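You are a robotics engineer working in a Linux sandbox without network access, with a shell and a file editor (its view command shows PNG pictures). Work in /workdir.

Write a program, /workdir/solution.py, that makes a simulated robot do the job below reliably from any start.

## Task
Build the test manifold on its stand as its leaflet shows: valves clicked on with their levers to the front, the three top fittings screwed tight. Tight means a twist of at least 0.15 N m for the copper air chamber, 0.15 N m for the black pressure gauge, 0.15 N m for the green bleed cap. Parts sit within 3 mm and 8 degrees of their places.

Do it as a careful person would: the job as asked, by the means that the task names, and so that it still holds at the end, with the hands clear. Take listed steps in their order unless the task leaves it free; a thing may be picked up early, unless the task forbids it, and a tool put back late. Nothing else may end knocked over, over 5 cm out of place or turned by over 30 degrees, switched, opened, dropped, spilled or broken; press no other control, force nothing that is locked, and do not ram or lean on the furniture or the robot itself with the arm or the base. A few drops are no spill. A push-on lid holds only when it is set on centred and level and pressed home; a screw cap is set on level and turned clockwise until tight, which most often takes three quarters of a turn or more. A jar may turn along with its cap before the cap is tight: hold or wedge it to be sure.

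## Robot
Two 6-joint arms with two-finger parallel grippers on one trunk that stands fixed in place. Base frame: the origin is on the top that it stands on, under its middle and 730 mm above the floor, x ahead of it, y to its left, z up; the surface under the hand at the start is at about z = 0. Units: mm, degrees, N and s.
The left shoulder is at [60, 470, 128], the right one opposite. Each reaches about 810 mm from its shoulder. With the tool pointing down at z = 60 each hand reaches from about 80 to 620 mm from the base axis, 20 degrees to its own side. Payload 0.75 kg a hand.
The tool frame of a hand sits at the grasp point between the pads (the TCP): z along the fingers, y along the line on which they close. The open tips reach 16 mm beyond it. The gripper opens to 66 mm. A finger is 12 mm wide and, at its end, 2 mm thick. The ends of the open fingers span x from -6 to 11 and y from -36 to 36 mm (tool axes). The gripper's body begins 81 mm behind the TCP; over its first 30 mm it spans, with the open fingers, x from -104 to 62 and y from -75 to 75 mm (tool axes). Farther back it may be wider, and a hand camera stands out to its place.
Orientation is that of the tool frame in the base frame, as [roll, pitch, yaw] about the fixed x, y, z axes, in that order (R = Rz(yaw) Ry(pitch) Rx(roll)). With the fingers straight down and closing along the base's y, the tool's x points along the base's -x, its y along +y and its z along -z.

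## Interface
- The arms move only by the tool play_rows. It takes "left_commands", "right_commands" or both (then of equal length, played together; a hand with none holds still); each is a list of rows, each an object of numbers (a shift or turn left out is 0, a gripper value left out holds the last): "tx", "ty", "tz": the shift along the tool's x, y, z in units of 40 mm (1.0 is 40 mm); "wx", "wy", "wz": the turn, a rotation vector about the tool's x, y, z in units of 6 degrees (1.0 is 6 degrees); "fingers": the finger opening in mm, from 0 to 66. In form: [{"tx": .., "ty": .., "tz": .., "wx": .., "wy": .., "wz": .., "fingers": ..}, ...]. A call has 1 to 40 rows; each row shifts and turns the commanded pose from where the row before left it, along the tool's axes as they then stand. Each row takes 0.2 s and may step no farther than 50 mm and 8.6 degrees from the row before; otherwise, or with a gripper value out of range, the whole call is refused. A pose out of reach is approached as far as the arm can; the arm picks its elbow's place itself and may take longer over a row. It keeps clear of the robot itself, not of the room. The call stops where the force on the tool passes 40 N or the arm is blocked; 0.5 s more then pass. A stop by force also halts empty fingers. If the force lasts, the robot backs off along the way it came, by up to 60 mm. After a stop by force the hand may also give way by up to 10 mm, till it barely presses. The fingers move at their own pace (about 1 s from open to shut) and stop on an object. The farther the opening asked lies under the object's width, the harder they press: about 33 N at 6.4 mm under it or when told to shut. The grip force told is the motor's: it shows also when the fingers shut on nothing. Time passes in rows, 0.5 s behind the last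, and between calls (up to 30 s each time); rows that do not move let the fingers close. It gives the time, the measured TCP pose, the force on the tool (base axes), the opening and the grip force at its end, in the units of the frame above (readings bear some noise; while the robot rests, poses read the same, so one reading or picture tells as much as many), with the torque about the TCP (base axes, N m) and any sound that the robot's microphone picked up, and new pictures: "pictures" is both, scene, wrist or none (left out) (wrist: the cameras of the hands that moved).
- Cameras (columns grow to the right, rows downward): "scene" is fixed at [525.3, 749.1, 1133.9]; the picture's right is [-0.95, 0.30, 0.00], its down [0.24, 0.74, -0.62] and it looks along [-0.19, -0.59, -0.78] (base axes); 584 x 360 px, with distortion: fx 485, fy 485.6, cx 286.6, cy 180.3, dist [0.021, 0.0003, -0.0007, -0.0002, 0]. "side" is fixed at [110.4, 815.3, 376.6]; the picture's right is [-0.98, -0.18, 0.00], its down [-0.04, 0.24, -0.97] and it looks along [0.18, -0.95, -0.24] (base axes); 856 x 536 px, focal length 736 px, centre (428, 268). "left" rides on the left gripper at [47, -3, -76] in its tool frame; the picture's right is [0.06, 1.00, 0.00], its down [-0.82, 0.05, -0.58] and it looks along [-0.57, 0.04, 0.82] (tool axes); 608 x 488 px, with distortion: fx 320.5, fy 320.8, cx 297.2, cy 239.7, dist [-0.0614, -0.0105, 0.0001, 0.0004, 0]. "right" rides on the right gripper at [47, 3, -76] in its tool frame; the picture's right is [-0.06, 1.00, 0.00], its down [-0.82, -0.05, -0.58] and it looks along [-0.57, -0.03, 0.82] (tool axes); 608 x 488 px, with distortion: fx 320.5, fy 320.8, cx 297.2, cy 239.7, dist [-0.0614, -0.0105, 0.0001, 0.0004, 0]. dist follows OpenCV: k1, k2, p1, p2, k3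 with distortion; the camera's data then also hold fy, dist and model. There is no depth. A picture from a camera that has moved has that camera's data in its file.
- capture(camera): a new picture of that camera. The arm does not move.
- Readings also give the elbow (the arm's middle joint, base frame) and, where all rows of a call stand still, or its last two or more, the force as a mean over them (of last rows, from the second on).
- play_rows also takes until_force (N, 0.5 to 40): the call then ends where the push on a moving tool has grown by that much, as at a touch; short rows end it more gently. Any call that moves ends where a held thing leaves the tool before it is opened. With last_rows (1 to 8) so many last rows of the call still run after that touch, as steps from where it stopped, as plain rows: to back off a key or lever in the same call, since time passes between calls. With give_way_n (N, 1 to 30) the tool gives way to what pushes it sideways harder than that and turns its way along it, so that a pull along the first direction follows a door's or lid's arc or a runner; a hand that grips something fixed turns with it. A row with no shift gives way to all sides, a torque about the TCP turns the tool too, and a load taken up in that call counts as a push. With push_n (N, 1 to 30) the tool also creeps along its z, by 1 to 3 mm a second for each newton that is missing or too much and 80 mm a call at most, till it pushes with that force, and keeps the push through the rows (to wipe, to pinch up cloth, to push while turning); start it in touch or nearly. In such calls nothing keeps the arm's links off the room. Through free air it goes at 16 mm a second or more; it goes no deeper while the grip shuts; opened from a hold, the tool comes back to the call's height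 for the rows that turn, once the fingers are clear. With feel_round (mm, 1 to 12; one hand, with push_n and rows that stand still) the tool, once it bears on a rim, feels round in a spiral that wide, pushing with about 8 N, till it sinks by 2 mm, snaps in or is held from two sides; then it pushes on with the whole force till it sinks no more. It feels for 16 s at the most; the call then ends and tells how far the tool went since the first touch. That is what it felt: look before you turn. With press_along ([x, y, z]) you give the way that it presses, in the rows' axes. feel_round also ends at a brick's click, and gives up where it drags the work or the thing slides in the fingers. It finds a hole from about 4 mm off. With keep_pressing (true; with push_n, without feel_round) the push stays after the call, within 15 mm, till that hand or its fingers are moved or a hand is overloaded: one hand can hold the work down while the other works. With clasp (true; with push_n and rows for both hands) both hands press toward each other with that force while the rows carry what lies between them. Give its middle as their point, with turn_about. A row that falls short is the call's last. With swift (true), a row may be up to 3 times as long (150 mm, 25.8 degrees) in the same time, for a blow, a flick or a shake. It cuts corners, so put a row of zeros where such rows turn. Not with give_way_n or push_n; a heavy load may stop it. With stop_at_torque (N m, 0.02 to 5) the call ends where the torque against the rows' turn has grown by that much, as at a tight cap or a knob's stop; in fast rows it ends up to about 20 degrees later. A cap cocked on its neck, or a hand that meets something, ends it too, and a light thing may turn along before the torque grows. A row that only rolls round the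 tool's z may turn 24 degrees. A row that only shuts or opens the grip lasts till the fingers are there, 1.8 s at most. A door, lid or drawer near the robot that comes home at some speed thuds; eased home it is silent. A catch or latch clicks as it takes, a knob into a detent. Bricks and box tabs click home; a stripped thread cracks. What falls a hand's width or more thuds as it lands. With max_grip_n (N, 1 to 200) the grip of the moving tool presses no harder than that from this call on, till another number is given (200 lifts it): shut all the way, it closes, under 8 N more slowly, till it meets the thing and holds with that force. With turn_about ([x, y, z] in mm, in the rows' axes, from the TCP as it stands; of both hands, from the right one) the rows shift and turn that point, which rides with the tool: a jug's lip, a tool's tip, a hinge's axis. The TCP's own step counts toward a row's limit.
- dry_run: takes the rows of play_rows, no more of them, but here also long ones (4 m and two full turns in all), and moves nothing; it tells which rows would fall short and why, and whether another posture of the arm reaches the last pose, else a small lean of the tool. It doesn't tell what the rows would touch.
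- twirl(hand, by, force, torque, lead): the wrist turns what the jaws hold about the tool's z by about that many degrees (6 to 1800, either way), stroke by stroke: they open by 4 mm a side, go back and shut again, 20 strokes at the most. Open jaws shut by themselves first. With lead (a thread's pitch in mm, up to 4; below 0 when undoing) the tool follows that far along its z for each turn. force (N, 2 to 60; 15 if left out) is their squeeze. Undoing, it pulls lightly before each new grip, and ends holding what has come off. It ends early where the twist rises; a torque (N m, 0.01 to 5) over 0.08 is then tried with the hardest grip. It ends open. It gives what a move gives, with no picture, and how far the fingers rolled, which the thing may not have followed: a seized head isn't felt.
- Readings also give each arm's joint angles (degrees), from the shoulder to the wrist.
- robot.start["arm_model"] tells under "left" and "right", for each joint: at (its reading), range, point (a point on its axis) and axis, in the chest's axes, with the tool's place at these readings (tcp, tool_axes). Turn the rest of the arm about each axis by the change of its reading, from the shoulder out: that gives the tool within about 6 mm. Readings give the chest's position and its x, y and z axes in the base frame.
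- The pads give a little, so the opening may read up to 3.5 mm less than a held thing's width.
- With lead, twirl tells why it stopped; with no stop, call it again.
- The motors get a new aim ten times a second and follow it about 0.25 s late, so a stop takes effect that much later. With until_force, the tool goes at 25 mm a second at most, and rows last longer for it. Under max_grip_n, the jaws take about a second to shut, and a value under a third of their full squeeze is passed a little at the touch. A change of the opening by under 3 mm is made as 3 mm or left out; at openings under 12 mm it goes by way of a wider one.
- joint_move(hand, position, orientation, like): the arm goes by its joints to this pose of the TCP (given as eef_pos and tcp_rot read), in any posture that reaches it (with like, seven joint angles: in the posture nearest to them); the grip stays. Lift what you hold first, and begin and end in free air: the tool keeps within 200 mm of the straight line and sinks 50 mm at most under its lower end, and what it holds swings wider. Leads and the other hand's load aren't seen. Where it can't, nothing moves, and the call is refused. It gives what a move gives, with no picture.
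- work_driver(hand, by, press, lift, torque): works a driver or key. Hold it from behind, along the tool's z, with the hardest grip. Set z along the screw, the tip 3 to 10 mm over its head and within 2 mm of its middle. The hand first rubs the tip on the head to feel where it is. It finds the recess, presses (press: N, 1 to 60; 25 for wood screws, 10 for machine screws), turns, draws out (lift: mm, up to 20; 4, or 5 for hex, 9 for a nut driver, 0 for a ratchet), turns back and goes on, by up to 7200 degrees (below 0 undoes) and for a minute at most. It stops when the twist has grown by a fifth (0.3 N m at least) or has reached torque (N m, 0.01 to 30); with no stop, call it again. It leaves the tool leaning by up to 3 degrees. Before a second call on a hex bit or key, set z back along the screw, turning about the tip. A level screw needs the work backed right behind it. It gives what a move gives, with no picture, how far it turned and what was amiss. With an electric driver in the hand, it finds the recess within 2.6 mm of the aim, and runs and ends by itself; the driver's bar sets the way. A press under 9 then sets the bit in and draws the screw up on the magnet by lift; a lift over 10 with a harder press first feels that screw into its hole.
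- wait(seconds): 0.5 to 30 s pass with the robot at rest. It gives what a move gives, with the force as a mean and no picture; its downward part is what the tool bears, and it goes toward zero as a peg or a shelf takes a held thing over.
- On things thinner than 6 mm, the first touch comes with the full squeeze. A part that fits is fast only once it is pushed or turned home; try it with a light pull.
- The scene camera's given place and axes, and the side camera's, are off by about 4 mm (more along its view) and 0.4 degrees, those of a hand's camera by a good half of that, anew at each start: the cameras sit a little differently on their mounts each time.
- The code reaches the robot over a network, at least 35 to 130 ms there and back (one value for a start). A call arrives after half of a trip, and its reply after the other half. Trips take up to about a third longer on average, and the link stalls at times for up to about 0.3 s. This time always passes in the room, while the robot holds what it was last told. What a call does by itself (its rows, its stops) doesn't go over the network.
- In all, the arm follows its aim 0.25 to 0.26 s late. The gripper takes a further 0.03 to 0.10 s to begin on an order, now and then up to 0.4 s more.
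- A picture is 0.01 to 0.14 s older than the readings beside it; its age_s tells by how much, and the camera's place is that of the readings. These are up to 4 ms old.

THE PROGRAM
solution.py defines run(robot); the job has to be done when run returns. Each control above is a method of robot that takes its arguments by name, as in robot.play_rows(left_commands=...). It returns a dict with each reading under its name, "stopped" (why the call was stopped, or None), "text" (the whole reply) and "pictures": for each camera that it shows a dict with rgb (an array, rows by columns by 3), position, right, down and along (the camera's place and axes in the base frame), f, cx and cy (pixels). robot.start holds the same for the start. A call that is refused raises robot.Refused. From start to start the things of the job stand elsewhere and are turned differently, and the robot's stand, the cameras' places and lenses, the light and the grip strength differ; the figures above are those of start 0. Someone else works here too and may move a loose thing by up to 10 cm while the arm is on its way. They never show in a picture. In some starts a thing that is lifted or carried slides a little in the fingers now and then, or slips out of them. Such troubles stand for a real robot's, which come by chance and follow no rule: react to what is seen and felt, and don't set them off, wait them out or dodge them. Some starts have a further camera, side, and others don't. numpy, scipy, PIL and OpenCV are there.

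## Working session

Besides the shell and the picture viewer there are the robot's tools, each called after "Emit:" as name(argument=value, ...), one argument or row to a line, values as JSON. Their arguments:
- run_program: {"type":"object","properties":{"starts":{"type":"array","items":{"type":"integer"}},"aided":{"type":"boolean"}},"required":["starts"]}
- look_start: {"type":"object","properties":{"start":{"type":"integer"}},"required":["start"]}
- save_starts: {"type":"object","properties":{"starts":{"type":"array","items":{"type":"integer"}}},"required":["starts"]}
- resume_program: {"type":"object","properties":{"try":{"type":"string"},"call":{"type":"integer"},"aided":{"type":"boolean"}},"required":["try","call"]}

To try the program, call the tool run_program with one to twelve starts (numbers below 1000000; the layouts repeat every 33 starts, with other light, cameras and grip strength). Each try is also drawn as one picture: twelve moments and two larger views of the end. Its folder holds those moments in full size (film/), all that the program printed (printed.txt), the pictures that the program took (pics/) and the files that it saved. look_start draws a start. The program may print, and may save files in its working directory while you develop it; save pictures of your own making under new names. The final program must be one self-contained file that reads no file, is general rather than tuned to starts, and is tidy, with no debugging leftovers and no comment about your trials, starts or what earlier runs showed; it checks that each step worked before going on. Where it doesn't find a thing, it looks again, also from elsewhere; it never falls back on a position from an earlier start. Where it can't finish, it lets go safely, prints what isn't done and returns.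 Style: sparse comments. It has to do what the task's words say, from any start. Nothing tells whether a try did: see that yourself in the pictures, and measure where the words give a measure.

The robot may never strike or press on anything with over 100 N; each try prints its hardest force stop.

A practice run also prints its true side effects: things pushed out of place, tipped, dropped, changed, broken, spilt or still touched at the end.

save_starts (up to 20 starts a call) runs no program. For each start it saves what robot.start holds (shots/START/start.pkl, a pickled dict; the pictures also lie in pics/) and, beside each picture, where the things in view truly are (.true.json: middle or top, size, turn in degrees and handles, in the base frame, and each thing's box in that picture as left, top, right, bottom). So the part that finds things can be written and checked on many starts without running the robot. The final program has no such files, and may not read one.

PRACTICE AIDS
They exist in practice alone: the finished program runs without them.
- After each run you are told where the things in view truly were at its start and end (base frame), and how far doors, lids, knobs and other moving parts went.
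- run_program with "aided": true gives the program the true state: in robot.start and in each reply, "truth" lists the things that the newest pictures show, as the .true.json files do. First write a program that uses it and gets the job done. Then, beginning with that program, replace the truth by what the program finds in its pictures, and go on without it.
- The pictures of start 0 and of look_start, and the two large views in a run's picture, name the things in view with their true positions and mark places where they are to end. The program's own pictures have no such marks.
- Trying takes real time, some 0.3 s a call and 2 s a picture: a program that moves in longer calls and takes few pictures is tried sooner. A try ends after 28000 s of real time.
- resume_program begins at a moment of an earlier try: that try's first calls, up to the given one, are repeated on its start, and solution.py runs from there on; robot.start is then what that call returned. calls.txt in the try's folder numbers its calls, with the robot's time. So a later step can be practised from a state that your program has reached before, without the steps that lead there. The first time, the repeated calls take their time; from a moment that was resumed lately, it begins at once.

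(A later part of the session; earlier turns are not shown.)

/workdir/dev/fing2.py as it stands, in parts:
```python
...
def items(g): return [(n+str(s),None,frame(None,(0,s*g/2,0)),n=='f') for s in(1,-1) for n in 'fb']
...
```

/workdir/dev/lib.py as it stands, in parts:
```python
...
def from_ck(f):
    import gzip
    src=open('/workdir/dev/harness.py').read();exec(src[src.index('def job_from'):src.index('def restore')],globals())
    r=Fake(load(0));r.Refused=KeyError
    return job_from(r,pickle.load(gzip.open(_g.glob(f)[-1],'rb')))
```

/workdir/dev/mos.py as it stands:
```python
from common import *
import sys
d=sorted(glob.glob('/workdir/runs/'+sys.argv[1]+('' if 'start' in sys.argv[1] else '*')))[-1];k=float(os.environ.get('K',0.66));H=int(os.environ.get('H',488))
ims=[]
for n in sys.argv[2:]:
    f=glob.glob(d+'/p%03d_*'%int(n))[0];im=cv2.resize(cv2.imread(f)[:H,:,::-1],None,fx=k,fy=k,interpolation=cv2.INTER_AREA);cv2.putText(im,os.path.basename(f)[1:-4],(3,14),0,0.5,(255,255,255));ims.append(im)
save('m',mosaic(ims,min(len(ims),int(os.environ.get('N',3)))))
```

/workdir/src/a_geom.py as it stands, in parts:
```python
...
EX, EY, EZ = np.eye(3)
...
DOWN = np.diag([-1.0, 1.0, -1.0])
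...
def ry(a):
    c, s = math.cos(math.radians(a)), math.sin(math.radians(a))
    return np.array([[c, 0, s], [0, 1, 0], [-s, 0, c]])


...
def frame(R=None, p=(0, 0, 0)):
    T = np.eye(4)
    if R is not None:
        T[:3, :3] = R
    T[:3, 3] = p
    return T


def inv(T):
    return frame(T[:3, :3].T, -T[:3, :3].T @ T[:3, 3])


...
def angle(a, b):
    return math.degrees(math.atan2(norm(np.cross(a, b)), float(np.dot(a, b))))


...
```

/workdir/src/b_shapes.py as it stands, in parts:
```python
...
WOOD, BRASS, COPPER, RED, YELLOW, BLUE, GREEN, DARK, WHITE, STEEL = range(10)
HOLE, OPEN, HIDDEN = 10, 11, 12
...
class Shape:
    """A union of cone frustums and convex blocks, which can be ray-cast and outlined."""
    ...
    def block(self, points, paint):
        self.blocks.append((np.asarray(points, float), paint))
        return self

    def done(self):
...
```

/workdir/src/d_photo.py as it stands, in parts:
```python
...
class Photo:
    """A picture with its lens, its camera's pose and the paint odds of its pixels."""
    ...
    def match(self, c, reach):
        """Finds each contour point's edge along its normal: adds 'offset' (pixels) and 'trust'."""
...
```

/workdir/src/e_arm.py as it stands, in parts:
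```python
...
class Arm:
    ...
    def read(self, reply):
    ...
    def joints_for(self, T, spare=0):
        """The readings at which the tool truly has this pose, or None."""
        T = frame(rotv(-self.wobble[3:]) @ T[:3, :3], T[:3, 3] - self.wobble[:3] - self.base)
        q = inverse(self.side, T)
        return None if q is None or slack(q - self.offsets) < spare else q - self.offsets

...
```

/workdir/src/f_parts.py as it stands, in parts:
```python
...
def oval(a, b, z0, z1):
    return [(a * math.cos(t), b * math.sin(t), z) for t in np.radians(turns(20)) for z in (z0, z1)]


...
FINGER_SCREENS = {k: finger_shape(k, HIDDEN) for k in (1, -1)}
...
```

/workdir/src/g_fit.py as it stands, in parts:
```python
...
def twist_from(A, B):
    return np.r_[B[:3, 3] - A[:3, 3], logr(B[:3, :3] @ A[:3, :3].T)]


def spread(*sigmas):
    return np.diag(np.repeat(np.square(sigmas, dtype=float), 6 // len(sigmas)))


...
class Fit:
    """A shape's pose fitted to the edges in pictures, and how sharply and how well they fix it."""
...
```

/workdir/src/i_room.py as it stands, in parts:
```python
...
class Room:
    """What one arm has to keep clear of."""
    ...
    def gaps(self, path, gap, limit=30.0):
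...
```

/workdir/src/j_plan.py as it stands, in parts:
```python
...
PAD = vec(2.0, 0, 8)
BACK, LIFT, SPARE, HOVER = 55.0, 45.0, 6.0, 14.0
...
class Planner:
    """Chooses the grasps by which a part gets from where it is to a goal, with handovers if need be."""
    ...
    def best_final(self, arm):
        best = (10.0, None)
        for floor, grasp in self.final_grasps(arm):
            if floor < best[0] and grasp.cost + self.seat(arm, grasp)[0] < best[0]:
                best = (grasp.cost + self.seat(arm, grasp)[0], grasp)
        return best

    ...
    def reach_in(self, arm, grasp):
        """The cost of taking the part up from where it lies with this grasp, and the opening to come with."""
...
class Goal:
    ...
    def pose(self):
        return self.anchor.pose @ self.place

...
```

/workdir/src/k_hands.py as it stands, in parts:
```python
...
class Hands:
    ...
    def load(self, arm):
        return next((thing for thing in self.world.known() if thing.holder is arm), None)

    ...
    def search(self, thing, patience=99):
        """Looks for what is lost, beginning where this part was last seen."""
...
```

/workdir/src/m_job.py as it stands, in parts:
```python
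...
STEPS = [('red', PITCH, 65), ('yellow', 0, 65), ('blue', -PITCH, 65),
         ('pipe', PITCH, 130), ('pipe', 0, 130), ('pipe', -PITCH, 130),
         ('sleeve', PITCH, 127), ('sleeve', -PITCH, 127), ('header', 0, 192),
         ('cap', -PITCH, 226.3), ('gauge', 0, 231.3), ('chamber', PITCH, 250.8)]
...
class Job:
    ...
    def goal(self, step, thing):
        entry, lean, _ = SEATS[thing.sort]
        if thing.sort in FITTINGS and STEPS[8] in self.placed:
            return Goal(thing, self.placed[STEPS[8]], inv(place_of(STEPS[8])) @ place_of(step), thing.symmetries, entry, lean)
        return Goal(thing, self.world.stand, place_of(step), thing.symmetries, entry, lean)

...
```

View /workdir/v/m.png

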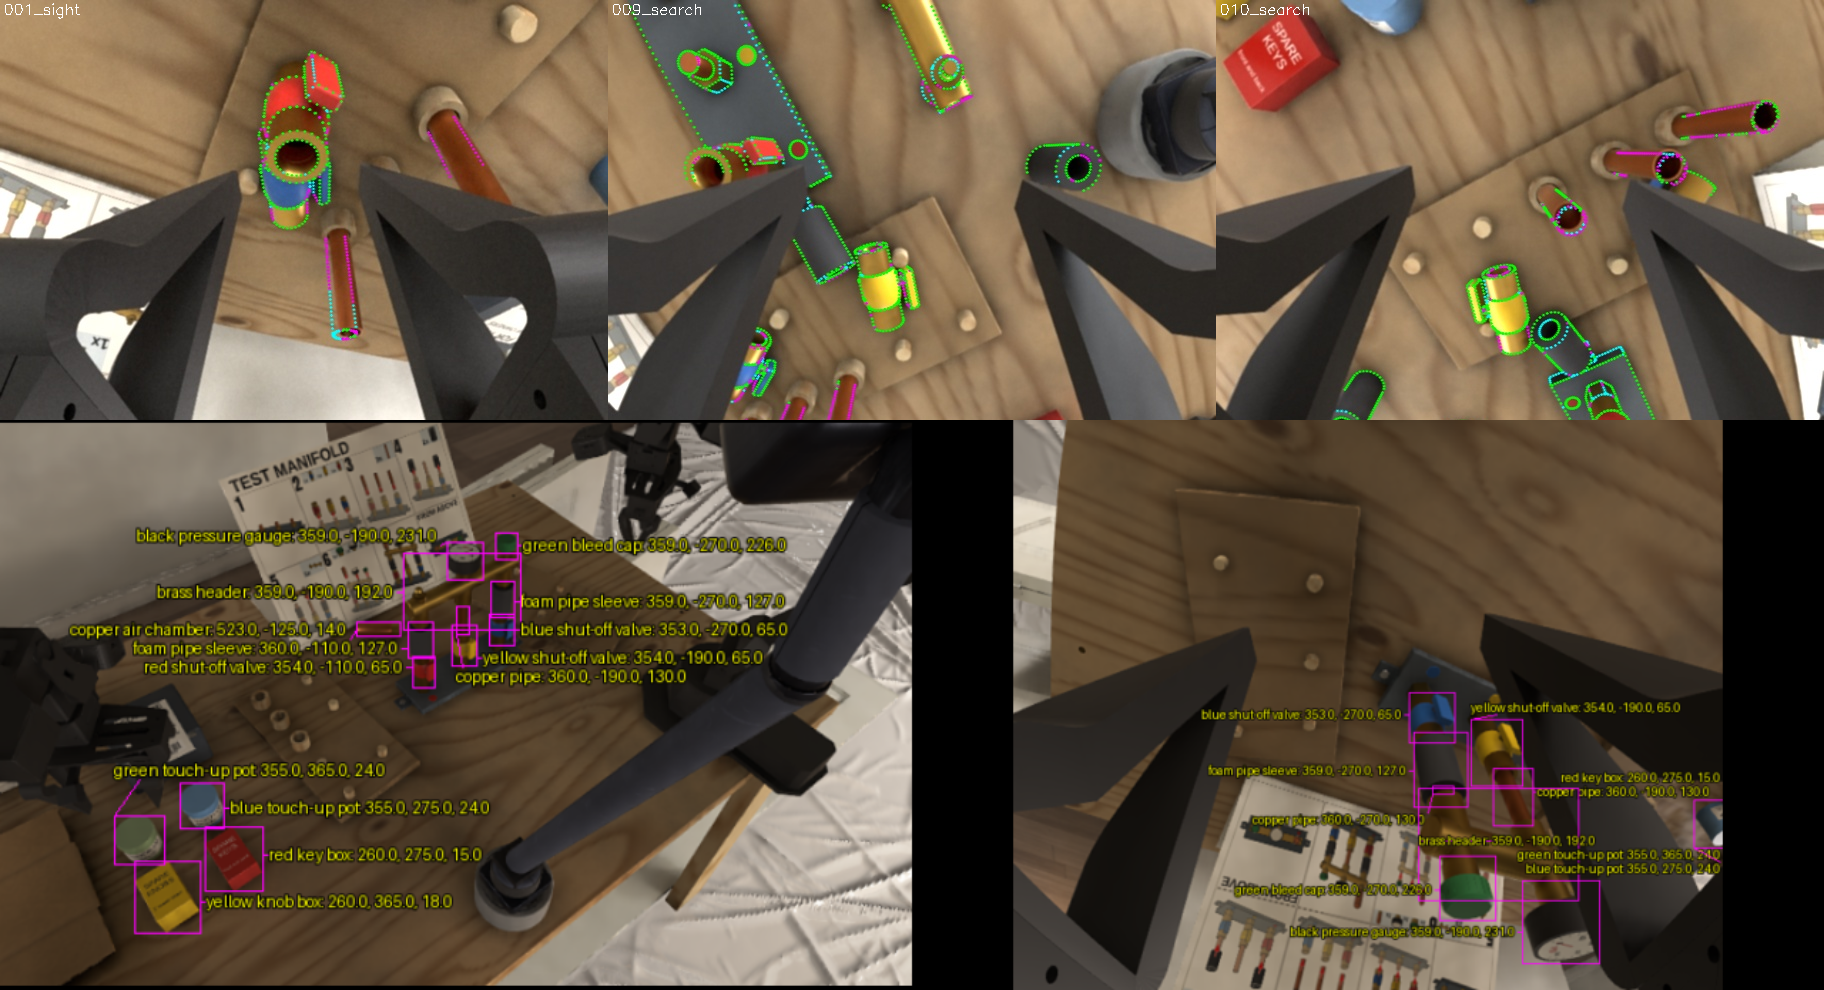

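```bash
cd /workdir/dev; export OMP_NUM_THREADS=1 OPENBLAS_NUM_THREADS=1; cat > a2.py <<'E'
from lib import *
import collections
def dbg(f,name,step):
    j=from_ck(f);w=j.world;t=w.things[name];g=j.goal(STEPS[step],t);p=Planner(w,g)
    print(t.pose[:3,3].round(1),t.pose[:3,2].round(2),'finals',[(a.side,p.best_final(a)[0]) for a in p.rooms],'boards',[T[:3,3].round() for _,T in w.boards])
    rows=[]
    for gr in p.grasps:
        T=t.pose@gr.pose;lean=angle(T[:3,2],-EZ)
        for arm in p.rooms:
            q=arm.joints_for(T,3)
            if q is None or lean>80: continue
            room=Room(w,arm,[t],[])
            gap=room.gaps([q],gr.width+SPARE,10.)[0]
            rows.append((gap,arm.side,gr.key,round(lean),arm,gr,q))
    rows.sort(key=lambda r:-r[0]);print(len(rows),collections.Counter(r[1] for r in rows))
    for r in rows[:8]:
        room=Room(w,r[4],[t],[]);S=room.solids;gs=[]
        for s in S: room.solids=[s];gs.append(room.gaps([r[6]],r[5].width+SPARE,10.)[0])
        k=np.argmin(gs);print(round(r[0],1),r[1:4],p.reach_in(r[4],r[5]),'worst',k,len(S),S[k][1][:3,3].round())
    return j,p
if __name__=='__main__':
    dbg('/workdir/runs/029_start5/ck_trouble_86*','yellow',1)
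    dbg('/workdir/runs/029_start3/ck_trouble_943*','chamber',11)
    dbg('/workdir/runs/029_start3/ck_survey*','chamber',11)
E
python a2.py
```

```text
[278.9  20.3  26.3] [ 0.26  0.96 -0.  ] finals [('left', np.float64(4.675065527868968)), ('right', np.float64(5.62786050478341e-05))] boards [array([348.,  50.,   0.]), array([ 320., -420.,    0.])]
612 Counter({'right': 334, 'left': 278})
-1.2 ('left', (22.3, 0, 90, 3.5, 0), 19) (inf, None) worst 12 19 [348.  50.   0.]
-1.2 ('right', (22.3, 0, -90, 3.5, 1), 19) (inf, None) worst 12 19 [348.  50.   0.]
-1.2 ('left', (22.3, 0, -90, 3.5, 1), 19) (inf, None) worst 12 19 [348.  50.   0.]
-1.6 ('right', (13.3, 25, 105, 3.5, 9), 30) (inf, None) worst 5 19 [ 315. -110.   65.]
-1.6 ('left', (13.3, 25, 105, 3.5, 9), 30) (inf, None) worst 5 19 [ 315. -110.   65.]
-1.9 ('left', (22.3, 0, 105, 3.5, 0), 24) (inf, None) worst 12 19 [348.  50.   0.]
-1.9 ('right', (22.3, 0, -75, 3.5, 1), 24) (inf, None) worst 12 19 [348.  50.   0.]
-1.9 ('left', (22.3, 0, -75, 3.5, 1), 24) (inf, None) worst 12 19 [348.  50.   0.]
[ 521.1 -119.1   13.7] [0.59 0.81 0.02] finals [('left', 10.0), ('right', np.float64(0.35844121776365745))] boards [array([376.,  74.,   0.]), array([ 390., -420.,    0.])]
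414 Counter({'right': 366, 'left': 48})
-2.2 ('right', (13.1, -6, -135, 3.5), 53) (inf, None) worst 0 19 [ 359. -185.   -0.]
-2.9 ('left', (13.1, 16, -75, 3.5), 47) (inf, None) worst 0 19 [ 359. -185.   -0.]
-3.2 ('left', (13.1, 16, 75, 3.5), 47) (inf, None) worst 0 19 [ 359. -185.   -0.]
-3.4 ('left', (13.1, -6, -75, 3.5), 47) (inf, None) worst 0 19 [ 359. -185.   -0.]
-4.0 ('left', (13.1, 16, 60, 3.5), 52) (inf, None) worst 0 19 [ 359. -185.   -0.]
-4.3 ('right', (13.1, -6, -135, 0), 53) (inf, None) worst 0 19 [ 359. -185.   -0.]
-5.3 ('left', (13.1, 16, -75, 0), 47) (inf, None) worst 0 19 [ 359. -185.   -0.]
-5.6 ('left', (13.1, 16, 75, 0), 47) (inf, None) worst 0 19 [ 359. -185.   -0.]
[ 520.8 -118.9   13.6] [0.59 0.81 0.02] finals [('left', 10.0), ('right', np.float64(0.3637526226373897))] boards [array([376.,  74.,   0.]), array([ 390., -420.,    0.])]
415 Counter({'right': 366, 'left': 49})
8.4 ('right', (13.1, -6, -90, 3.5), 2) (np.float64(0.0), 38.2) worst 0 19 [ 359. -185.   -0.]
8.3 ('right', (13.1, -6, 90, 3.5), 2) (np.float64(0.0), 38.2) worst 0 19 [ 359. -185.   -0.]
7.9 ('right', (13.1, 16, -90, 3.5), 2) (inf, None) worst 10 19 [485. -61.  27.]
7.8 ('right', (13.1, 16, 120, 3.5), 31) (np.float64(0.0009604917104786563), 38.2) worst 0 19 [ 359. -185.   -0.]
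7.6 ('right', (13.1, -6, 105, 3.5), 16) (np.float64(0.002652205430556671), 38.2) worst 0 19 [ 359. -185.   -0.]
7.5 ('right', (13.1, 16, -105, 3.5), 16) (np.float64(0.0040830560243523524), 38.2) worst 0 19 [ 359. -185.   -0.]
7.3 ('right', (13.1, -6, 120, 3.5), 31) (np.float64(0.007800494286301756), 38.2) worst 0 19 [ 359. -185.   -0.]
7.0 ('right', (13.1, 16, 105, 3.5), 16) (np.float64(0.14110725053860732), 38.2) worst 10 19 [485. -61.  27.]
```

```bash
cd /workdir; awk '/checkpoint step7/{f=1} /checkpoint step8/{f=0} f' runs/029_start13/log.txt | grep -v '^  push\|^checkpoint tr' | cut -c1-150 | head -48
```

```text
checkpoint step7 427 801.4 real 1211 cpu 107
  pick sleeve 2 1.59 left (16.8, -15, 165, 0)
  photo 63 sight call 430 sleeve2 0.89/71/1.0
  grip sleeve 2 33.6 26.8 4.4
  photo 64 load call 437 sleeve2* 0.58/83/2.3
  onward 1.57 (16.8, 15, -15, 0) [  3.37  -0.57 -28.99] [-0.2   0.01  0.98]
  photo 65 load call 439 sleeve2 0.50/82/0.7
  photo 66 load call 441 sleeve2 0.11/100/1.4
  photo 67 load call 444 sleeve2 0.07/102/0.6
TROUBLE Trouble('the sleeve 2 is not seen in the hand') call 444 ['install', 'fetch', 'hand_over']
  photo 68 load call 448 sleeve2 0.49/82/0.7
  onward 1.74 (16.8, 15, 0, 0) [  4.05  -0.82 -29.83] [-0.18  0.02  0.98]
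  photo 69 load call 452 sleeve2 0.61/81/0.4
  photo 70 load call 454 sleeve2 0.05/72/0.2
  photo 71 load call 458 sleeve2* 0.22/79/2.2
TROUBLE Trouble('the sleeve 2 is not seen in the hand') call 458 ['install', 'fetch', 'hand_over']
  photo 72 load call 462 sleeve2 0.61/80/0.3
  onward 1.62 (16.8, 15, -30, 0) [  4.61  -0.86 -30.09] [-0.18  0.01  0.98]
  photo 73 load call 466 sleeve2 0.65/80/0.2
  photo 74 load call 468 sleeve2* 0.26/81/3.2
  photo 75 load call 473 sleeve2* 0.16/102/2.6
TROUBLE Trouble('the sleeve 2 is not seen in the hand') call 473 ['install', 'fetch', 'hand_over']
  photo 76 load call 477 sleeve2 0.67/80/0.1
  onward 1.76 (16.8, 15, -45, 0) [  4.81  -0.82 -30.2 ] [-0.19  0.01  0.98]
  photo 77 load call 480 sleeve2 0.71/80/0.2
  photo 78 load call 482 sleeve2* 0.78/87/2.6
TROUBLE Trouble('the sleeve 2 has slid in the fingers') call 482 ['install', 'fetch', 'hand_over']
  photo 79 load call 485 sleeve2* 0.72/91/1.9
  onward 1.76 (16.8, 15, -45, 0) [  4.1   -0.93 -29.72] [-0.19  0.02  0.98]
  photo 80 load call 488 sleeve2 0.77/90/0.4
  photo 81 load call 490 sleeve2* 0.77/111/2.3
TROUBLE Trouble('the sleeve 2 has slid in the fingers') call 490 ['install', 'fetch', 'hand_over']
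  photo 82 load call 493 sleeve2* 0.64/87/2.3
  onward 1.78 (16.8, 15, -45, 0) [  3.93  -0.19 -29.15] [-0.19 -0.03  0.98]
  photo 83 load call 496 sleeve2 0.61/82/0.5
  photo 84 load call 498 sleeve2* 0.71/111/2.2
TROUBLE Trouble('the sleeve 2 has slid in the fingers') call 498 ['install', 'fetch', 'hand_over']
  photo 85 load call 501 sleeve2* 0.46/72/1.7
  onward 1.78 (16.8, 15, -45, 0) [  2.42  -0.13 -27.81] [-0.19 -0.03  0.98]
  photo 86 load call 504 sleeve2 0.57/91/1.4
  photo 87 load call 506 sleeve2* 0.69/112/2.0
TROUBLE Trouble('the sleeve 2 has slid in the fingers') call 506 ['install', 'fetch', 'hand_over']
  photo 88 load call 509 sleeve2* 0.38/92/1.2
  onward 1.77 (16.8, 15, -45, 0) [  1.05   0.07 -20.88] [-0.25 -0.03  0.97]
  photo 89 load call 512 sleeve2* 0.64/83/2.2
  photo 90 load call 514 sleeve2* 0.75/114/1.7
  photo 91 load call 516 sleeve2* 0.75/114/1.6
  grip sleeve 2 33.6 24.8 5.2
```

```bash
cd /workdir/dev; H=400 K=0.7 N=4 python mos.py 029_start13 63 64 66 67 78 79 90 91; cat ../src/d_photo.py | sed -n '1,140p' | grep -n "def " 
```

```text
6:    def __init__(self, shot, pose=None, level=None):
20:    def to_pixels(self, P):
25:    def project(self, X):
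28:    def to_rays(self, uv):
36:    def within(self, uv, margin=2):
39:    def colours(self, uv):
43:    def cells(self, rgb):
46:    def cells_at(self, P, cells=None):
53:    def blank_out(self, shape, T, cells):
62:    def cast(self, scene, rays):
78:    def contour(self, scene, k):
99:    def match(self, c, reach):
112:        def mean3(x, start):
134:    def gradient(self, X, normal):
```

View /workdir/v/m.png

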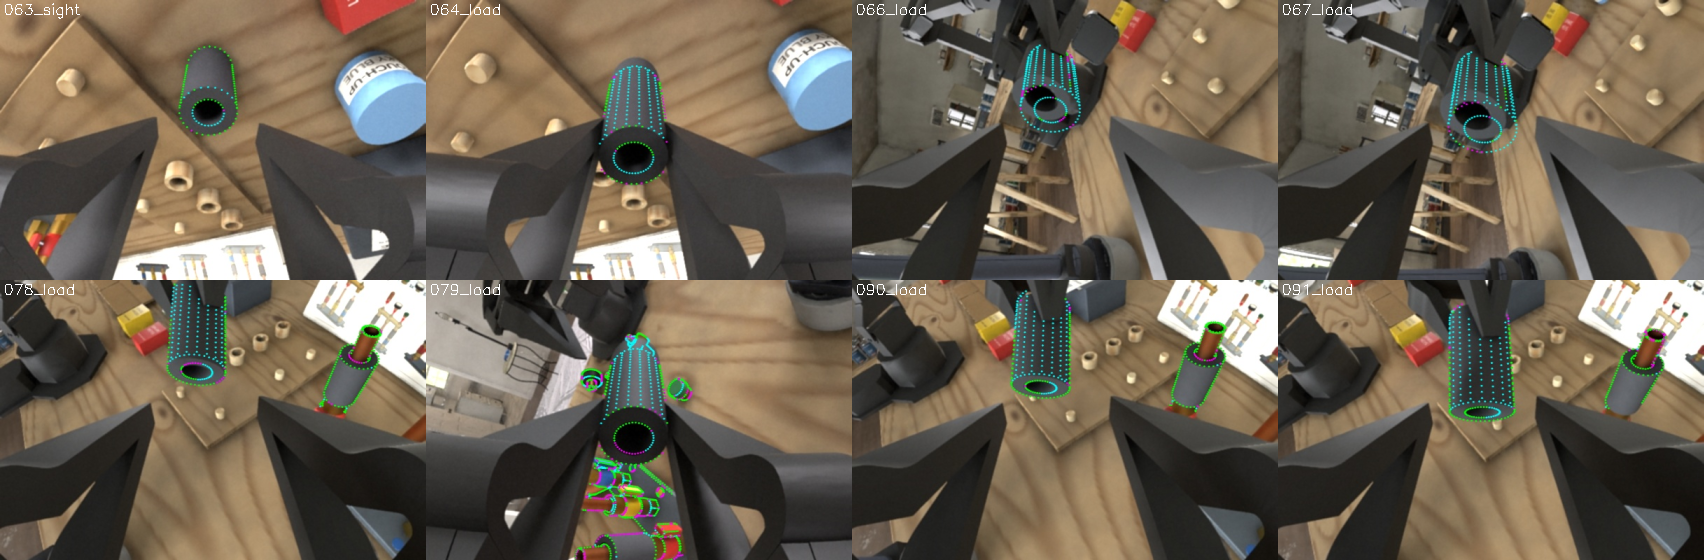

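```bash
cd /workdir; sed -n '62,140p' src/d_photo.py; sed -n '1,75p' src/g_fit.py; grep -h -A2 "grip sleeve" runs/029*/log.txt | grep -v '^--' | cut -c1-110 | paste - - - | sed 's/  */ /g' | cut -c1-190
```

```text
    def cast(self, scene, rays):
        """As Shape.cast, over (shape, pose) pairs and in camera axes; also gives the pair's index."""
        n = len(rays)
        best, paint, face, owner = np.full(n, np.inf), np.full(n, OPEN), np.full(n, -1), np.full(n, -1)
        for k, (shape, T) in enumerate(scene):
            view = inv(T) @ self.pose
            to = apply(inv(view), shape.middle)
            near = np.flatnonzero((rays @ to) * np.abs(rays @ to) > to @ to - shape.radius ** 2) \
                if norm(to) > shape.radius else np.arange(n)
            if len(near):
                t, p, f = shape.cast(view[:3, 3], rays[near] @ view[:3, :3].T)
                met = t < best[near]
                i = near[met]
                best[i], paint[i], face[i], owner[i] = t[met], p[met], f[met] + 1000 * k, k
        return best, paint, face, owner

    def contour(self, scene, k):
        """The visible edge points of scene[k], with their normals and the paints on both sides."""
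        shape, T = scene[k]
        M = inv(self.pose) @ T
        X, steps = shape.outline(inv(M)[:3, 3])
        P = apply(M, X)
        uv = self.to_pixels(P)
        run = self.to_pixels(P + 0.01 * steps @ M[:3, :3].T) - uv
        i = np.flatnonzero((P[:, 2] > 25) & self.within(uv, 3) & (np.abs(run).sum(1) > 0.002))
        far = np.linalg.norm(P[i], axis=1)
        i = i[self.cast(scene, P[i] / far[:, None])[0] > far - 0.4]
        normal = unit(run[i])[:, ::-1] * [1, -1]
        reach, paint, face, owner = (a.reshape(2, -1) for a in self.cast(
            scene, self.to_rays(np.concatenate([uv[i] - 0.9 * normal, uv[i] + 0.9 * normal]))))
        behind = reach > np.linalg.norm(P[i], axis=1) + 3
        paint = np.where((paint == HIDDEN) & behind, OPEN, paint)
        own = (owner == k).any(0) & (face[0] != face[1]) & (paint != HIDDEN).all(0)
        i = i[own]
        return {'index': i, 'X': X[i], 'uv': uv[i], 'normal': normal[own], 'paint': paint[:, own],
                'weight': np.minimum(1.0, np.linalg.norm(run[i], axis=1) * 100 / 4)}

    def match(self, c, reach):
        """Finds each contour point's edge along its normal: adds 'offset' (pixels) and 'trust'."""
        n, half = len(c['uv']), int(reach) + 4
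        if not n:
            return dict(c, offset=np.zeros(0), trust=np.zeros(0))
        t, rows = np.arange(-half, half + 1), np.arange(n)
        line = c['uv'][:, None] + t[None, :, None] * c['normal'][:, None]
        along = 0.8 * c['normal'][:, None, ::-1] * [1, -1]
        rgb = (self.colours(line + along) + self.colours(line - along)) / 2
        cell = self.cells(rgb)
        pa, pb = (ODDS[cell, p[:, None]] for p in c['paint'])
        pa, pb = (np.where(p[:, None] == OPEN, 1 - y, x) for p, x, y in zip(c['paint'], (pa, pb), (pb, pa)))

        def mean3(x, start):
            return sum(x[:, start + j:len(t) - 7 + start + j] for j in range(3)) / 3

        step = np.maximum(mean3(pa, 0) + mean3(pa, 1) - 2 * mean3(pa, 4), 0) / 2 * 0.5 \
            + np.maximum(mean3(pb, 4) + mean3(pb, 5) - 2 * mean3(pb, 1), 0) / 2 * 0.5
        flat = np.log(rgb + 12)
        slope = np.diff(flat, axis=1)
        grey = slope.mean(2, keepdims=True)
        sharp = np.sqrt((grey[..., 0] ** 2 + 4 * ((slope - grey) ** 2).sum(2)))[:, 3:-3]
        plain = (c['paint'][0] == c['paint'][1]) | (c['paint'] == HOLE).any(0)
        step = np.where(plain[:, None], 0.35, step)
        mid = t[3:-4] + 0.5
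        score = step * sharp / (sharp + 0.1) * np.exp(-0.35 * (mid / reach) ** 2)
        best = score.argmax(1) + 3
        jump = rgb[rows, best + 3] + rgb[rows, best + 2] - rgb[rows, best - 1] - rgb[rows, best - 2]
        rate = (np.diff(rgb, axis=1) * unit(jump)[:, None]).sum(2)
        peak = best - 1 + np.stack([rate[rows, best + j] for j in (-1, 0, 1)]).argmax(0)
        low, top, high = (rate[rows, peak + j] for j in (-1, 0, 1))
        fine = np.clip(0.5 * (high - low) / np.maximum(2 * top - low - high, 1e-3), -0.5, 0.5)
        trust = np.clip((score.max(1) - 0.1) / 0.3, 0, 1) * np.where(plain, 1.0 * (reach < 4.5), 1.0)
        return dict(c, offset=t[peak] + 0.5 + fine, trust=trust, plain=plain)

    def gradient(self, X, normal):
        """Pixels moved along each normal per mm that the points X move."""
        P = apply(inv(self.pose), X)
        uv = self.to_pixels(P)
        g = [((self.to_pixels(P + 0.05 * e) - uv) * normal).sum(1) / 0.05 for e in np.eye(3)]
        return np.stack(g, 1) @ self.pose[:3, :3].T, uv


# ---------------------------------------------------------------- fitting shapes to pictures

RNG = np.random.default_rng(1)


def moved(T, twist):
    """T shifted, and turned about its own origin, by one twist or by each of many."""
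    twist = np.asarray(twist, float)
    out = np.tile(T, twist.shape[:-1] + (1, 1))
    out[..., :3, :3] = Rotation.from_rotvec(twist[..., 3:], degrees=True).as_matrix() @ T[:3, :3]
    out[..., :3, 3] += twist[..., :3]
    return out


def twist_from(A, B):
    return np.r_[B[:3, 3] - A[:3, 3], logr(B[:3, :3] @ A[:3, :3].T)]


def spread(*sigmas):
    return np.diag(np.repeat(np.square(sigmas, dtype=float), 6 // len(sigmas)))


def draws(cov, n):
    return RNG.standard_normal((n, 6)) @ np.linalg.cholesky(cov + 1e-6 * np.eye(6)).T


def evidence(kind, photos, poses):
    return sum(np.array(kind.evidence(photo, poses)) for photo in photos)


def polish(kind, photos, T, cov, scales=(1, 0.7, 0.5, 0.35, 0.25)):
    """Moves a pose at random towards the best match of paints."""
    for scale in scales:
        twists = np.vstack([np.zeros(6), draws(cov * scale ** 2, 90)])
        best = np.argsort(-evidence(kind, photos, moved(T, twists))[0])
        options = moved(T, [twists[best[0]], twists[best[:4]].mean(0), twists[best[:12]].mean(0)])
        scores = evidence(kind, photos, options)[0]
        T = options[scores.argmax()]
    return T, scores.max()


class Fit:
    """A shape's pose fitted to the edges in pictures, and how sharply and how well they fix it."""

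    def __init__(self, shape, photos, start, mean, cov, reaches, others=()):
        prior, T = np.linalg.inv(cov + 1e-4 * np.eye(6)), start
        for reach in reaches:
            self.info, self.pull, self.agreed, self.points = np.zeros((6, 6)), np.zeros(6), 0.0, 0.0
            for photo in photos:
                self.add(photo, [(shape, T)] + photo.screens + list(others), reach)
            step = np.linalg.solve(self.info + prior, self.pull + prior @ twist_from(T, mean))
            T, self.pull = moved(T, step), self.pull - self.info @ step
        self.pose, self.share = T, self.agreed / max(self.points, 1.0)
        error = twist_from(mean, T)
        self.surprise = math.sqrt(error @ prior @ error)

    def worth(self):
        return self.agreed * self.share / (1 + self.surprise / 40)

    def add(self, photo, scene, reach):
        T = scene[0][1]
        c = photo.match(photo.contour(scene, 0), reach)
        if len(c['X']) < 3:
            return
        X = apply(T, c['X'])
        G = photo.gradient(X, c['normal'])[0]
        J = np.hstack([G, np.radians(np.cross(X - T[:3, 3], G))])
        grain = np.maximum(0.8, 0.35 * np.linalg.norm(G, axis=1))
        scale = np.maximum(grain, reach / 2.5)
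        w = c['weight'] * c['trust'] * np.where(c['plain'], 0.3, 1) / (1 + (c['offset'] / scale) ** 2) ** 2 / scale ** 2
        self.info += J.T @ (J * w[:, None])
        self.pull += J.T @ (w * c['offset'])
        counted = c['weight'] * np.where(c['plain'], 0.4 * (c['paint'] == HOLE).any(0), 1)
        self.agreed += counted @ ((np.abs(c['offset']) < 1.6 * grain) & (c['trust'] > 0.3))
 grip sleeve 2 33.6 28.0 2.5	 photo 64 load call 381 sleeve2* 0.76/82/1.9	 onward 0.09 None [ 4.3 -0.38 -27.26] [-0.31 0.01 0.95]
 grip sleeve 1 33.6 26.2 4.8	 photo 72 load call 446 sleeve1* 0.48/98/1.8	 onward 0.05 None [-1.38 -1.13 28.07] [ 0.23 0.03 -0.97]
 grip sleeve 1 33.6 25.9 3.3	 photo 57 load call 366 sleeve1* 0.71/78/1.8	 onward 0.05 None [-4.78 0.37 27.06] [ 0.25 -0.02 -0.97]
 grip sleeve 2 33.6 28.1 3.1	 photo 64 load call 404 gauge 0.54/32/0.6 sleeve2* 0.71/83/1.8	 onward 1.48 (16.8, 15, -15, 0) [ 5.32 -0.22 -27.58] [-0.32 -0. 0.95]
 grip sleeve 2 33.6 28.1 2.9	 photo 68 load call 422 sleeve2 0.54/89/1.9	 photo 69 load call 423 sleeve2 0.37/85/2.1
 grip sleeve 1 33.6 25.3 5.3	 photo 55 load call 362 sleeve1 0.34/71/0.7	 onward 0.06 None [-0.47 0. 23.78] [ 0.27 0. -0.96]
 grip sleeve 2 33.6 26.8 4.4	 photo 64 load call 437 sleeve2* 0.58/83/2.3	 onward 1.57 (16.8, 15, -15, 0) [ 3.37 -0.57 -28.99] [-0.2 0.01 0.98]
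 grip sleeve 2 33.6 24.8 5.2	 photo 92 load call 526 sleeve2 0.53/81/2.2	 photo 93 load call 527 sleeve2* 0.57/81/2.5
 grip sleeve 1 33.6 26.9 3.2	 photo 52 load call 337 sleeve1* 0.68/80/1.7	 onward 0.04 None [ 5.11 -0.98 -27.6 ] [-0.21 0.03 0.98]
 grip sleeve 2 33.6 27.7 1.6	 photo 87 load call 653 sleeve2 0.95/70/1.4	 onward 0.06 None [ 1.67 0.2 -24.58] [-0.26 -0.02 0.96]
 grip sleeve 1 33.6 27.3 4.3	 photo 50 load call 355 sleeve1* 0.73/85/2.1	 onward 0.08 None [ 4.86 0.3 -32.86] [-0.24 -0.01 0.97]
 grip sleeve 2 33.6 27.3 2.4	 photo 57 load call 398 sleeve2 0.80/82/1.1	 onward 0.06 None [ 2.2 0.03 -25.52] [-0.26 -0. 0.96]
 grip sleeve 2 33.6 32.2 4.4	 photo 65 load call 441 sleeve2* 0.55/88/1.6	 onward 0.07 None [ -1.22 -0.53 -11.48] [-0.2 -0.21 0.96]
 grip sleeve 1 33.6 26.7 3.7	 photo 76 load call 450 sleeve1 0.51/81/2.1	 onward 0.2 None [ 3. 0.45 -24.14] [-0.46 0.01 0.89]
 grip sleeve 2 33.6 24.3 3.8	 photo 83 load call 491 sleeve2* 0.61/84/2.5	 onward 0.05 None [ 5.35 0.58 -31.96] [-0.24 -0.02 0.97]
 grip sleeve 1 33.6 27.8 2.0	 photo 61 load call 396 sleeve1 0.77/88/1.6	 onward 1.12 (16.8, -15, 165, 0) [ 8.07 -0.66 13.02] [-1. 0.03 -0.02]
 grip sleeve 1 33.6 26.2 4.0	 photo 65 load call 414 sleeve1 0.83/70/1.2	 photo 66 load call 415 sleeve1 0.57/70/1.7
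 grip sleeve 2 33.6 26.9 4.3	 photo 83 load call 569 sleeve2* 0.66/80/2.5	 onward 0.03 None [-4.9 0.4 28.43] [ 0.19 -0.01 -0.98]
 grip sleeve 1 33.6 27.8 1.2	 photo 59 load call 370 sleeve1 0.79/79/0.7	 onward 1.1 (16.8, -15, 165, 0) [-8.98 -0.28 16.99] [1. 0.03 0. ]
 grip sleeve 1 33.6 27.4 3.9	 photo 67 load call 402 sleeve1 0.91/59/0.9	 photo 68 load call 403 sleeve1 0.53/71/0.5
 grip sleeve 2 33.6 25.2 6.3	 photo 75 load call 471 sleeve2* 0.37/83/0.7	 onward 1.56 (16.8, 15, -15, 0) [ -0.43 0. -23.68] [-0.26 0. 0.97]
 grip sleeve 2 33.6 27.0 4.2	 photo 79 load call 489 sleeve2* 0.48/88/1.5	 photo 80 load call 490 sleeve2 0.39/74/1.9
```

```bash
cd /workdir; python - <<'E'
import cv2,glob,numpy as np
L=[('13',437),('13',362),('6',398),('3',653),('13',514),('13',526),('13',527),('7',491)]
o=[]
for s,n in L:
    f=glob.glob('runs/029_start%s/pics/%03d_*.png'%(s,n))
    if not f: print('no',s,n);o.append(np.zeros((480,440,3),np.uint8));continue
    a=cv2.imread(f[0])[0:300,160:435].astype(np.float32);a=np.clip((a/255)**0.6*300,0,255).astype(np.uint8)
    o.append(cv2.resize(a,(440,480),interpolation=cv2.INTER_CUBIC))
cv2.imwrite('v/m.png',np.vstack([np.hstack(o[:4]),np.hstack(o[4:])]))
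E
```

```text
no 13 437
no 13 362
no 6 398
no 3 653
no 13 514
no 13 526
no 7 491
```

View /workdir/v/m.png

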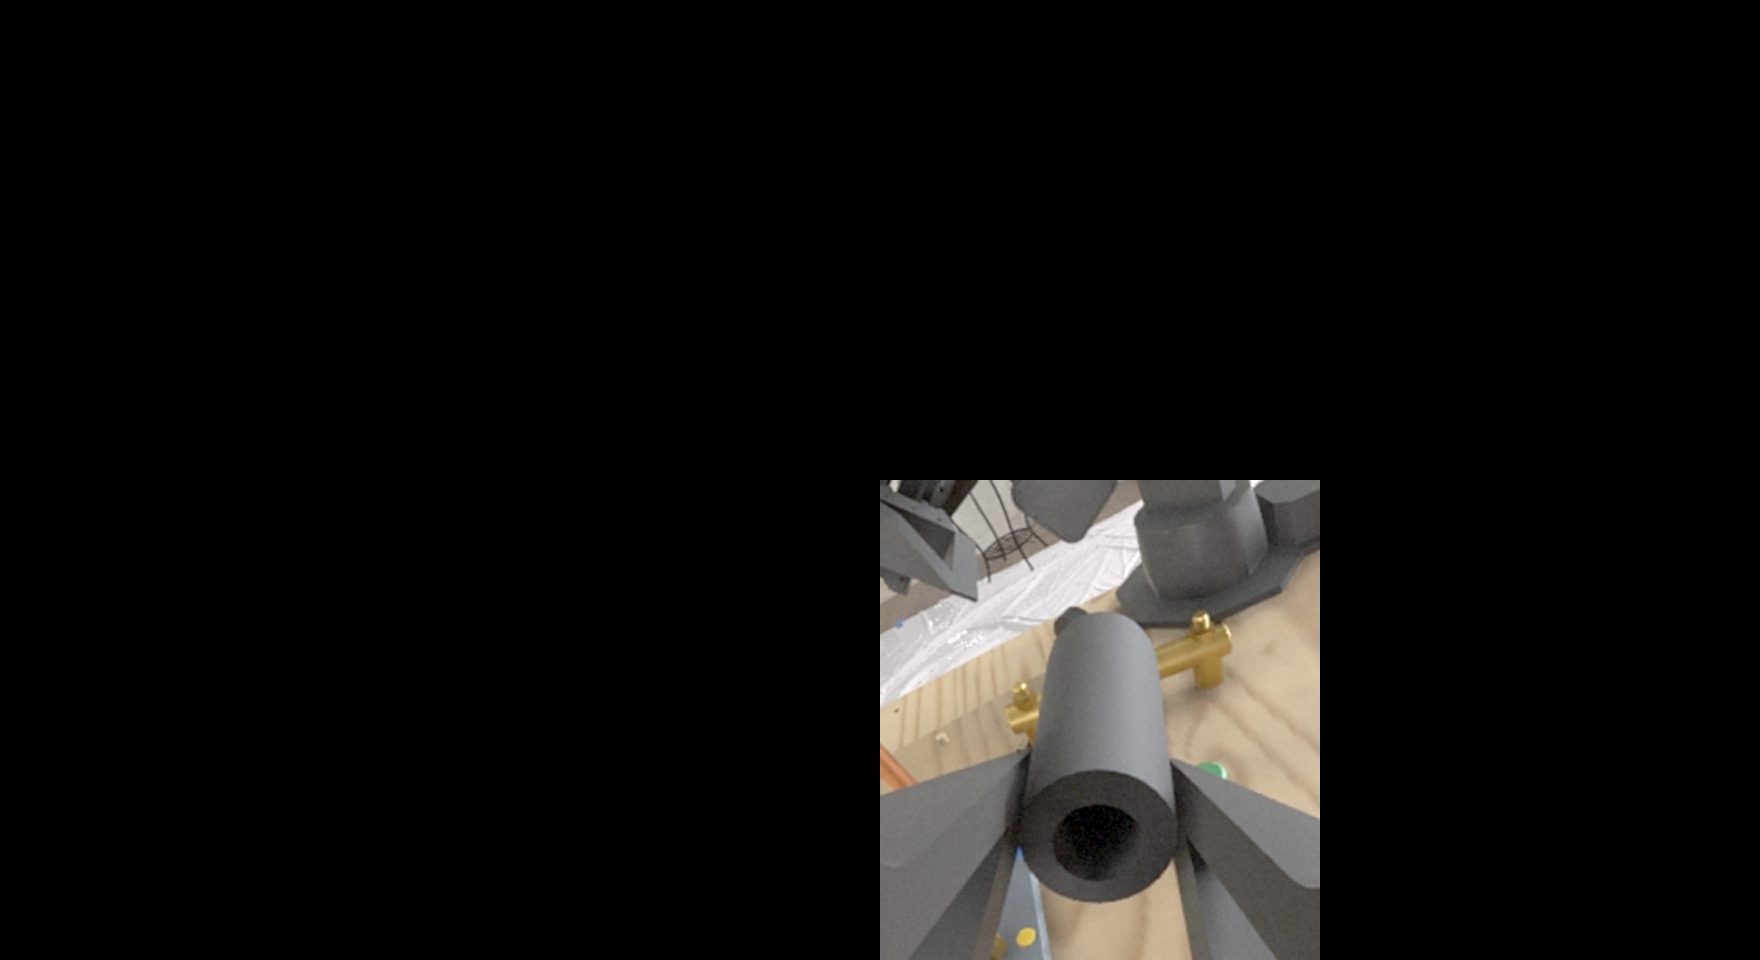

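```bash
cd /workdir/dev; export OMP_NUM_THREADS=1 OPENBLAS_NUM_THREADS=1; ls ../runs/029_start13/pics | grep png | sed -n '100,112p' | tr '\n' ' '; cat > a3.py <<'E'
from lib import *
import glob,re,json,pickle
from PIL import Image
for s in (0,1,13,3,6,7,8,9):
    d='/workdir/runs/029_start%d/'%s;L=open(d+'log.txt').read().split('\n');j=from_ck(d+'ck_step7*');w=j.world
    for i,l in enumerate(L):
        m=re.match(r'  pick sleeve \d \S+ (\w+) \(16.8, (-?15), (-15|165), 0\)',l)
        if not m or 'grip' not in L[i+2]: continue
        n=int(re.search(r'call (\d+)',L[i+3]).group(1));side=m.group(1)
        fs=[f for k in (n,n-1,n+1) for f in glob.glob(d+'pics/%03d_%s.png'%(k,side))]
        if not fs: continue
        js=json.load(open(fs[0][:-3]+'json'));js['rgb']=np.array(Image.open(fs[0]).convert('RGB'))
        ph=Photo(js,level=w.wood[side]);ph.pose=w.arms[side].mount;gap=float(L[i+2].split()[-2])
        ph.screens=[(sh,frame(None,k*gap/2*EY)) for k,sh in FINGER_SCREENS.items()]
        R=ry(-15)@DOWN;local=inv(frame(R,15*EZ-R@PAD));local[:3,0],local[:3,1]=np.cross(EY,local[:3,2]),EY
        res=[]
        for a in (17,18,19):
            for b in (14.5,15.5,16.5):
                for hl in (27,28.5,30):
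                    sh=Shape().block(oval(a,b,-hl,hl),DARK).block(oval(9.2*a/16.8,9.2*b/16.8,-hl-.1,hl+.1),HOLE).done()
                    f=Fit(sh,[ph],local,local,spread(1.5,.3,1.2,1,3,1),(7,5,4,3,3));res.append((f.agreed*f.share-2*f.surprise**2,a,b,hl,f.share,f.surprise,twist_from(local,f.pose)))
        res.sort(key=lambda r:-r[0]);print(s,n,fs[0][-13:],gap,L[i+2].split()[-1],*['%g,%g,%g %.2f %.1f |'%r[1:6] for r in res[:3]],res[0][6].round(1))
E
python a3.py
```

```text
523_right.png 527_left.png 530_left.png 532_right.png 535_left.png 538_left.png 541_right.png 544_left.png 547_left.png 549_right.png 552_left.png 555_left.png 557_right.png 1 366 365_right.png 25.9 3.3 18,15.5,28.5 0.04 0.2 | 19,15.5,27 0.04 0.2 | 19,15.5,28.5 0.04 0.2 | [ 0.  -0.   0.1  0.1 -0.4 -0. ]
```

```bash
cd /workdir/dev; export OMP_NUM_THREADS=1 OPENBLAS_NUM_THREADS=1; cat ../runs/029_start13/pics/527_left.json | tr -d ' \n'; echo; python - <<'E'
import pickle,glob
c=pickle.load(open('/workdir/runs/029_start13/calls.pkl','rb'))
print([n for n,_,o,r in c if o.get('pictures')=='wrist'][76:100])
print(sorted(int(f.split('/')[-1][:3]) for f in glob.glob('/workdir/runs/029_start13/pics/*.png'))[80:104])
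print(len([n for n,_,o,r in c if o.get('pictures')=='wrist']),len(glob.glob('/workdir/runs/029_start13/pics/*.png')))
E
```

```text
{"position":[221.3,117.2,293.5],"right":[-0.9443,0.1228,-0.3055],"down":[0.2892,0.7526,-0.5916],"along":[0.1573,-0.6469,-0.7462],"f":320.5,"cx":297.2,"cy":239.7,"fy":320.8,"dist":[-0.0614,-0.0105,0.0001,0.0004,0],"model":"radial","age_s":0.054}
[387, 411, 412, 427, 430, 437, 439, 441, 444, 448, 452, 454, 458, 462, 466, 468, 473, 477, 480, 482, 485, 488, 490, 493]
[412, 413, 432, 433, 457, 458, 474, 477, 484, 487, 489, 492, 496, 500, 503, 507, 511, 515, 517, 523, 527, 530, 532, 535]
168 172
```

```bash
cd /workdir/dev; export OMP_NUM_THREADS=1 OPENBLAS_NUM_THREADS=1; cat >> lib.py <<'E'
def shot_of(d,n):
    import pickle,json
    from PIL import Image
    c=pickle.load(open(d+'/calls.pkl','rb'));ns=[k for k,_,o,r in c if o.get('pictures')=='wrist']
    fs=sorted((f for f in _g.glob(d+'/pics/*.png') if '/000_' not in f),key=lambda f:int(f.split('/')[-1].split('_')[0]))
    f=fs[ns.index(n)];js=json.load(open(f[:-3]+'json'));js['rgb']=np.array(Image.open(f).convert('RGB'));js['file']=f;return js
E
python - <<'E'
s=open('a3.py').read()
a=s.index("        fs=[f for k");b=s.index("        ph=Photo")
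s=s[:a]+"        js=shot_of(d,n);fs=[js['file']]\n"+s[b:]
open('a3.py','w').write(s)
E
python a3.py
```

```text
0 381 /427_left.png 28.0 2.5 17,14.5,27 0.84 1.1 | 18,14.5,27 0.80 1.3 | 19,14.5,27 0.57 0.7 | [ 1.1 -0.   0.9  0.1 -0.3  0.1]
0 446 494_right.png 26.2 4.8 19,14.5,30 0.48 1.5 | 18,14.5,30 0.42 1.2 | 17,14.5,30 0.41 1.1 | [-1.4  0.   1.5 -0.   0.1  0.2]
1 366 410_right.png 25.9 3.3 17,14.5,28.5 0.94 2.3 | 18,14.5,27 0.94 2.1 | 17,14.5,27 0.84 0.9 | [-0.3  0.2  2.5 -0.5 -1.2 -0.2]
1 404 /450_left.png 28.1 3.1 17,14.5,27 0.79 1.3 | 18,14.5,27 0.78 1.8 | 19,14.5,27 0.58 0.9 | [ 0.6  0.2  1.3 -0.2 -0.4  0.1]
13 362 407_right.png 25.3 5.3 17,14.5,27 0.37 0.8 | 17,15.5,27 0.27 0.8 | 18,14.5,27 0.31 1.8 | [ 0.1 -0.1  0.3  0.  -2.1 -0. ]
13 437 /484_left.png 26.8 4.4 18,14.5,27 0.66 2.5 | 19,14.5,30 0.55 1.6 | 18,14.5,30 0.52 1.3 | [ 0.  -0.   2.9 -0.1 -1.5  0. ]
3 337 381_right.png 26.9 3.2 17,14.5,27 0.72 0.8 | 17,14.5,28.5 0.76 2.3 | 18,14.5,27 0.66 1.7 | [-0.7 -0.   0.7  0.2 -0.3  0.1]
3 653 706_right.png 27.7 1.6 17,15.5,27 1.00 1.3 | 17,14.5,27 0.87 1.1 | 17,15.5,28.5 0.98 2.8 | [-0.7  0.1  1.3 -0.4 -0.1 -0.1]
6 355 400_right.png 27.3 4.3 19,14.5,30 0.53 1.8 | 17,14.5,27 0.44 0.8 | 18,14.5,28.5 0.44 1.7 | [-1.1  0.1  1.8 -0.5  0.9  0.1]
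6 398 445_right.png 27.3 2.4 17,14.5,27 0.93 1.7 | 17,14.5,28.5 0.84 2.0 | 18,14.5,27 0.82 1.9 | [ 0.   0.5  0.7 -0.  -0.9  0.3]
6 441 490_right.png 32.2 4.4 17,16.5,27 0.15 0.6 | 17,16.5,30 0.14 0.7 | 18,16.5,30 0.15 0.8 | [ 0.4  0.1 -0.1 -0.3 -0.8  0.1]
7 491 542_right.png 24.3 3.8 18,14.5,30 0.43 1.3 | 19,14.5,30 0.42 1.4 | 19,14.5,28.5 0.34 1.0 | [-0.1 -0.1  1.4 -0.3  1.1  0.1]
8 569 621_right.png 26.9 4.3 17,14.5,27 0.61 1.2 | 17,14.5,28.5 0.67 2.4 | 19,14.5,27 0.64 2.7 | [-0.9  0.1  1.1  0.3 -0.6  0.1]
9 471 /521_left.png 25.2 6.3 17,14.5,27 0.39 1.1 | 17,15.5,27 0.27 0.9 | 18,14.5,27 0.38 1.9 | [-0.  -0.1  1.2  0.2 -0.8 -0.1]
```

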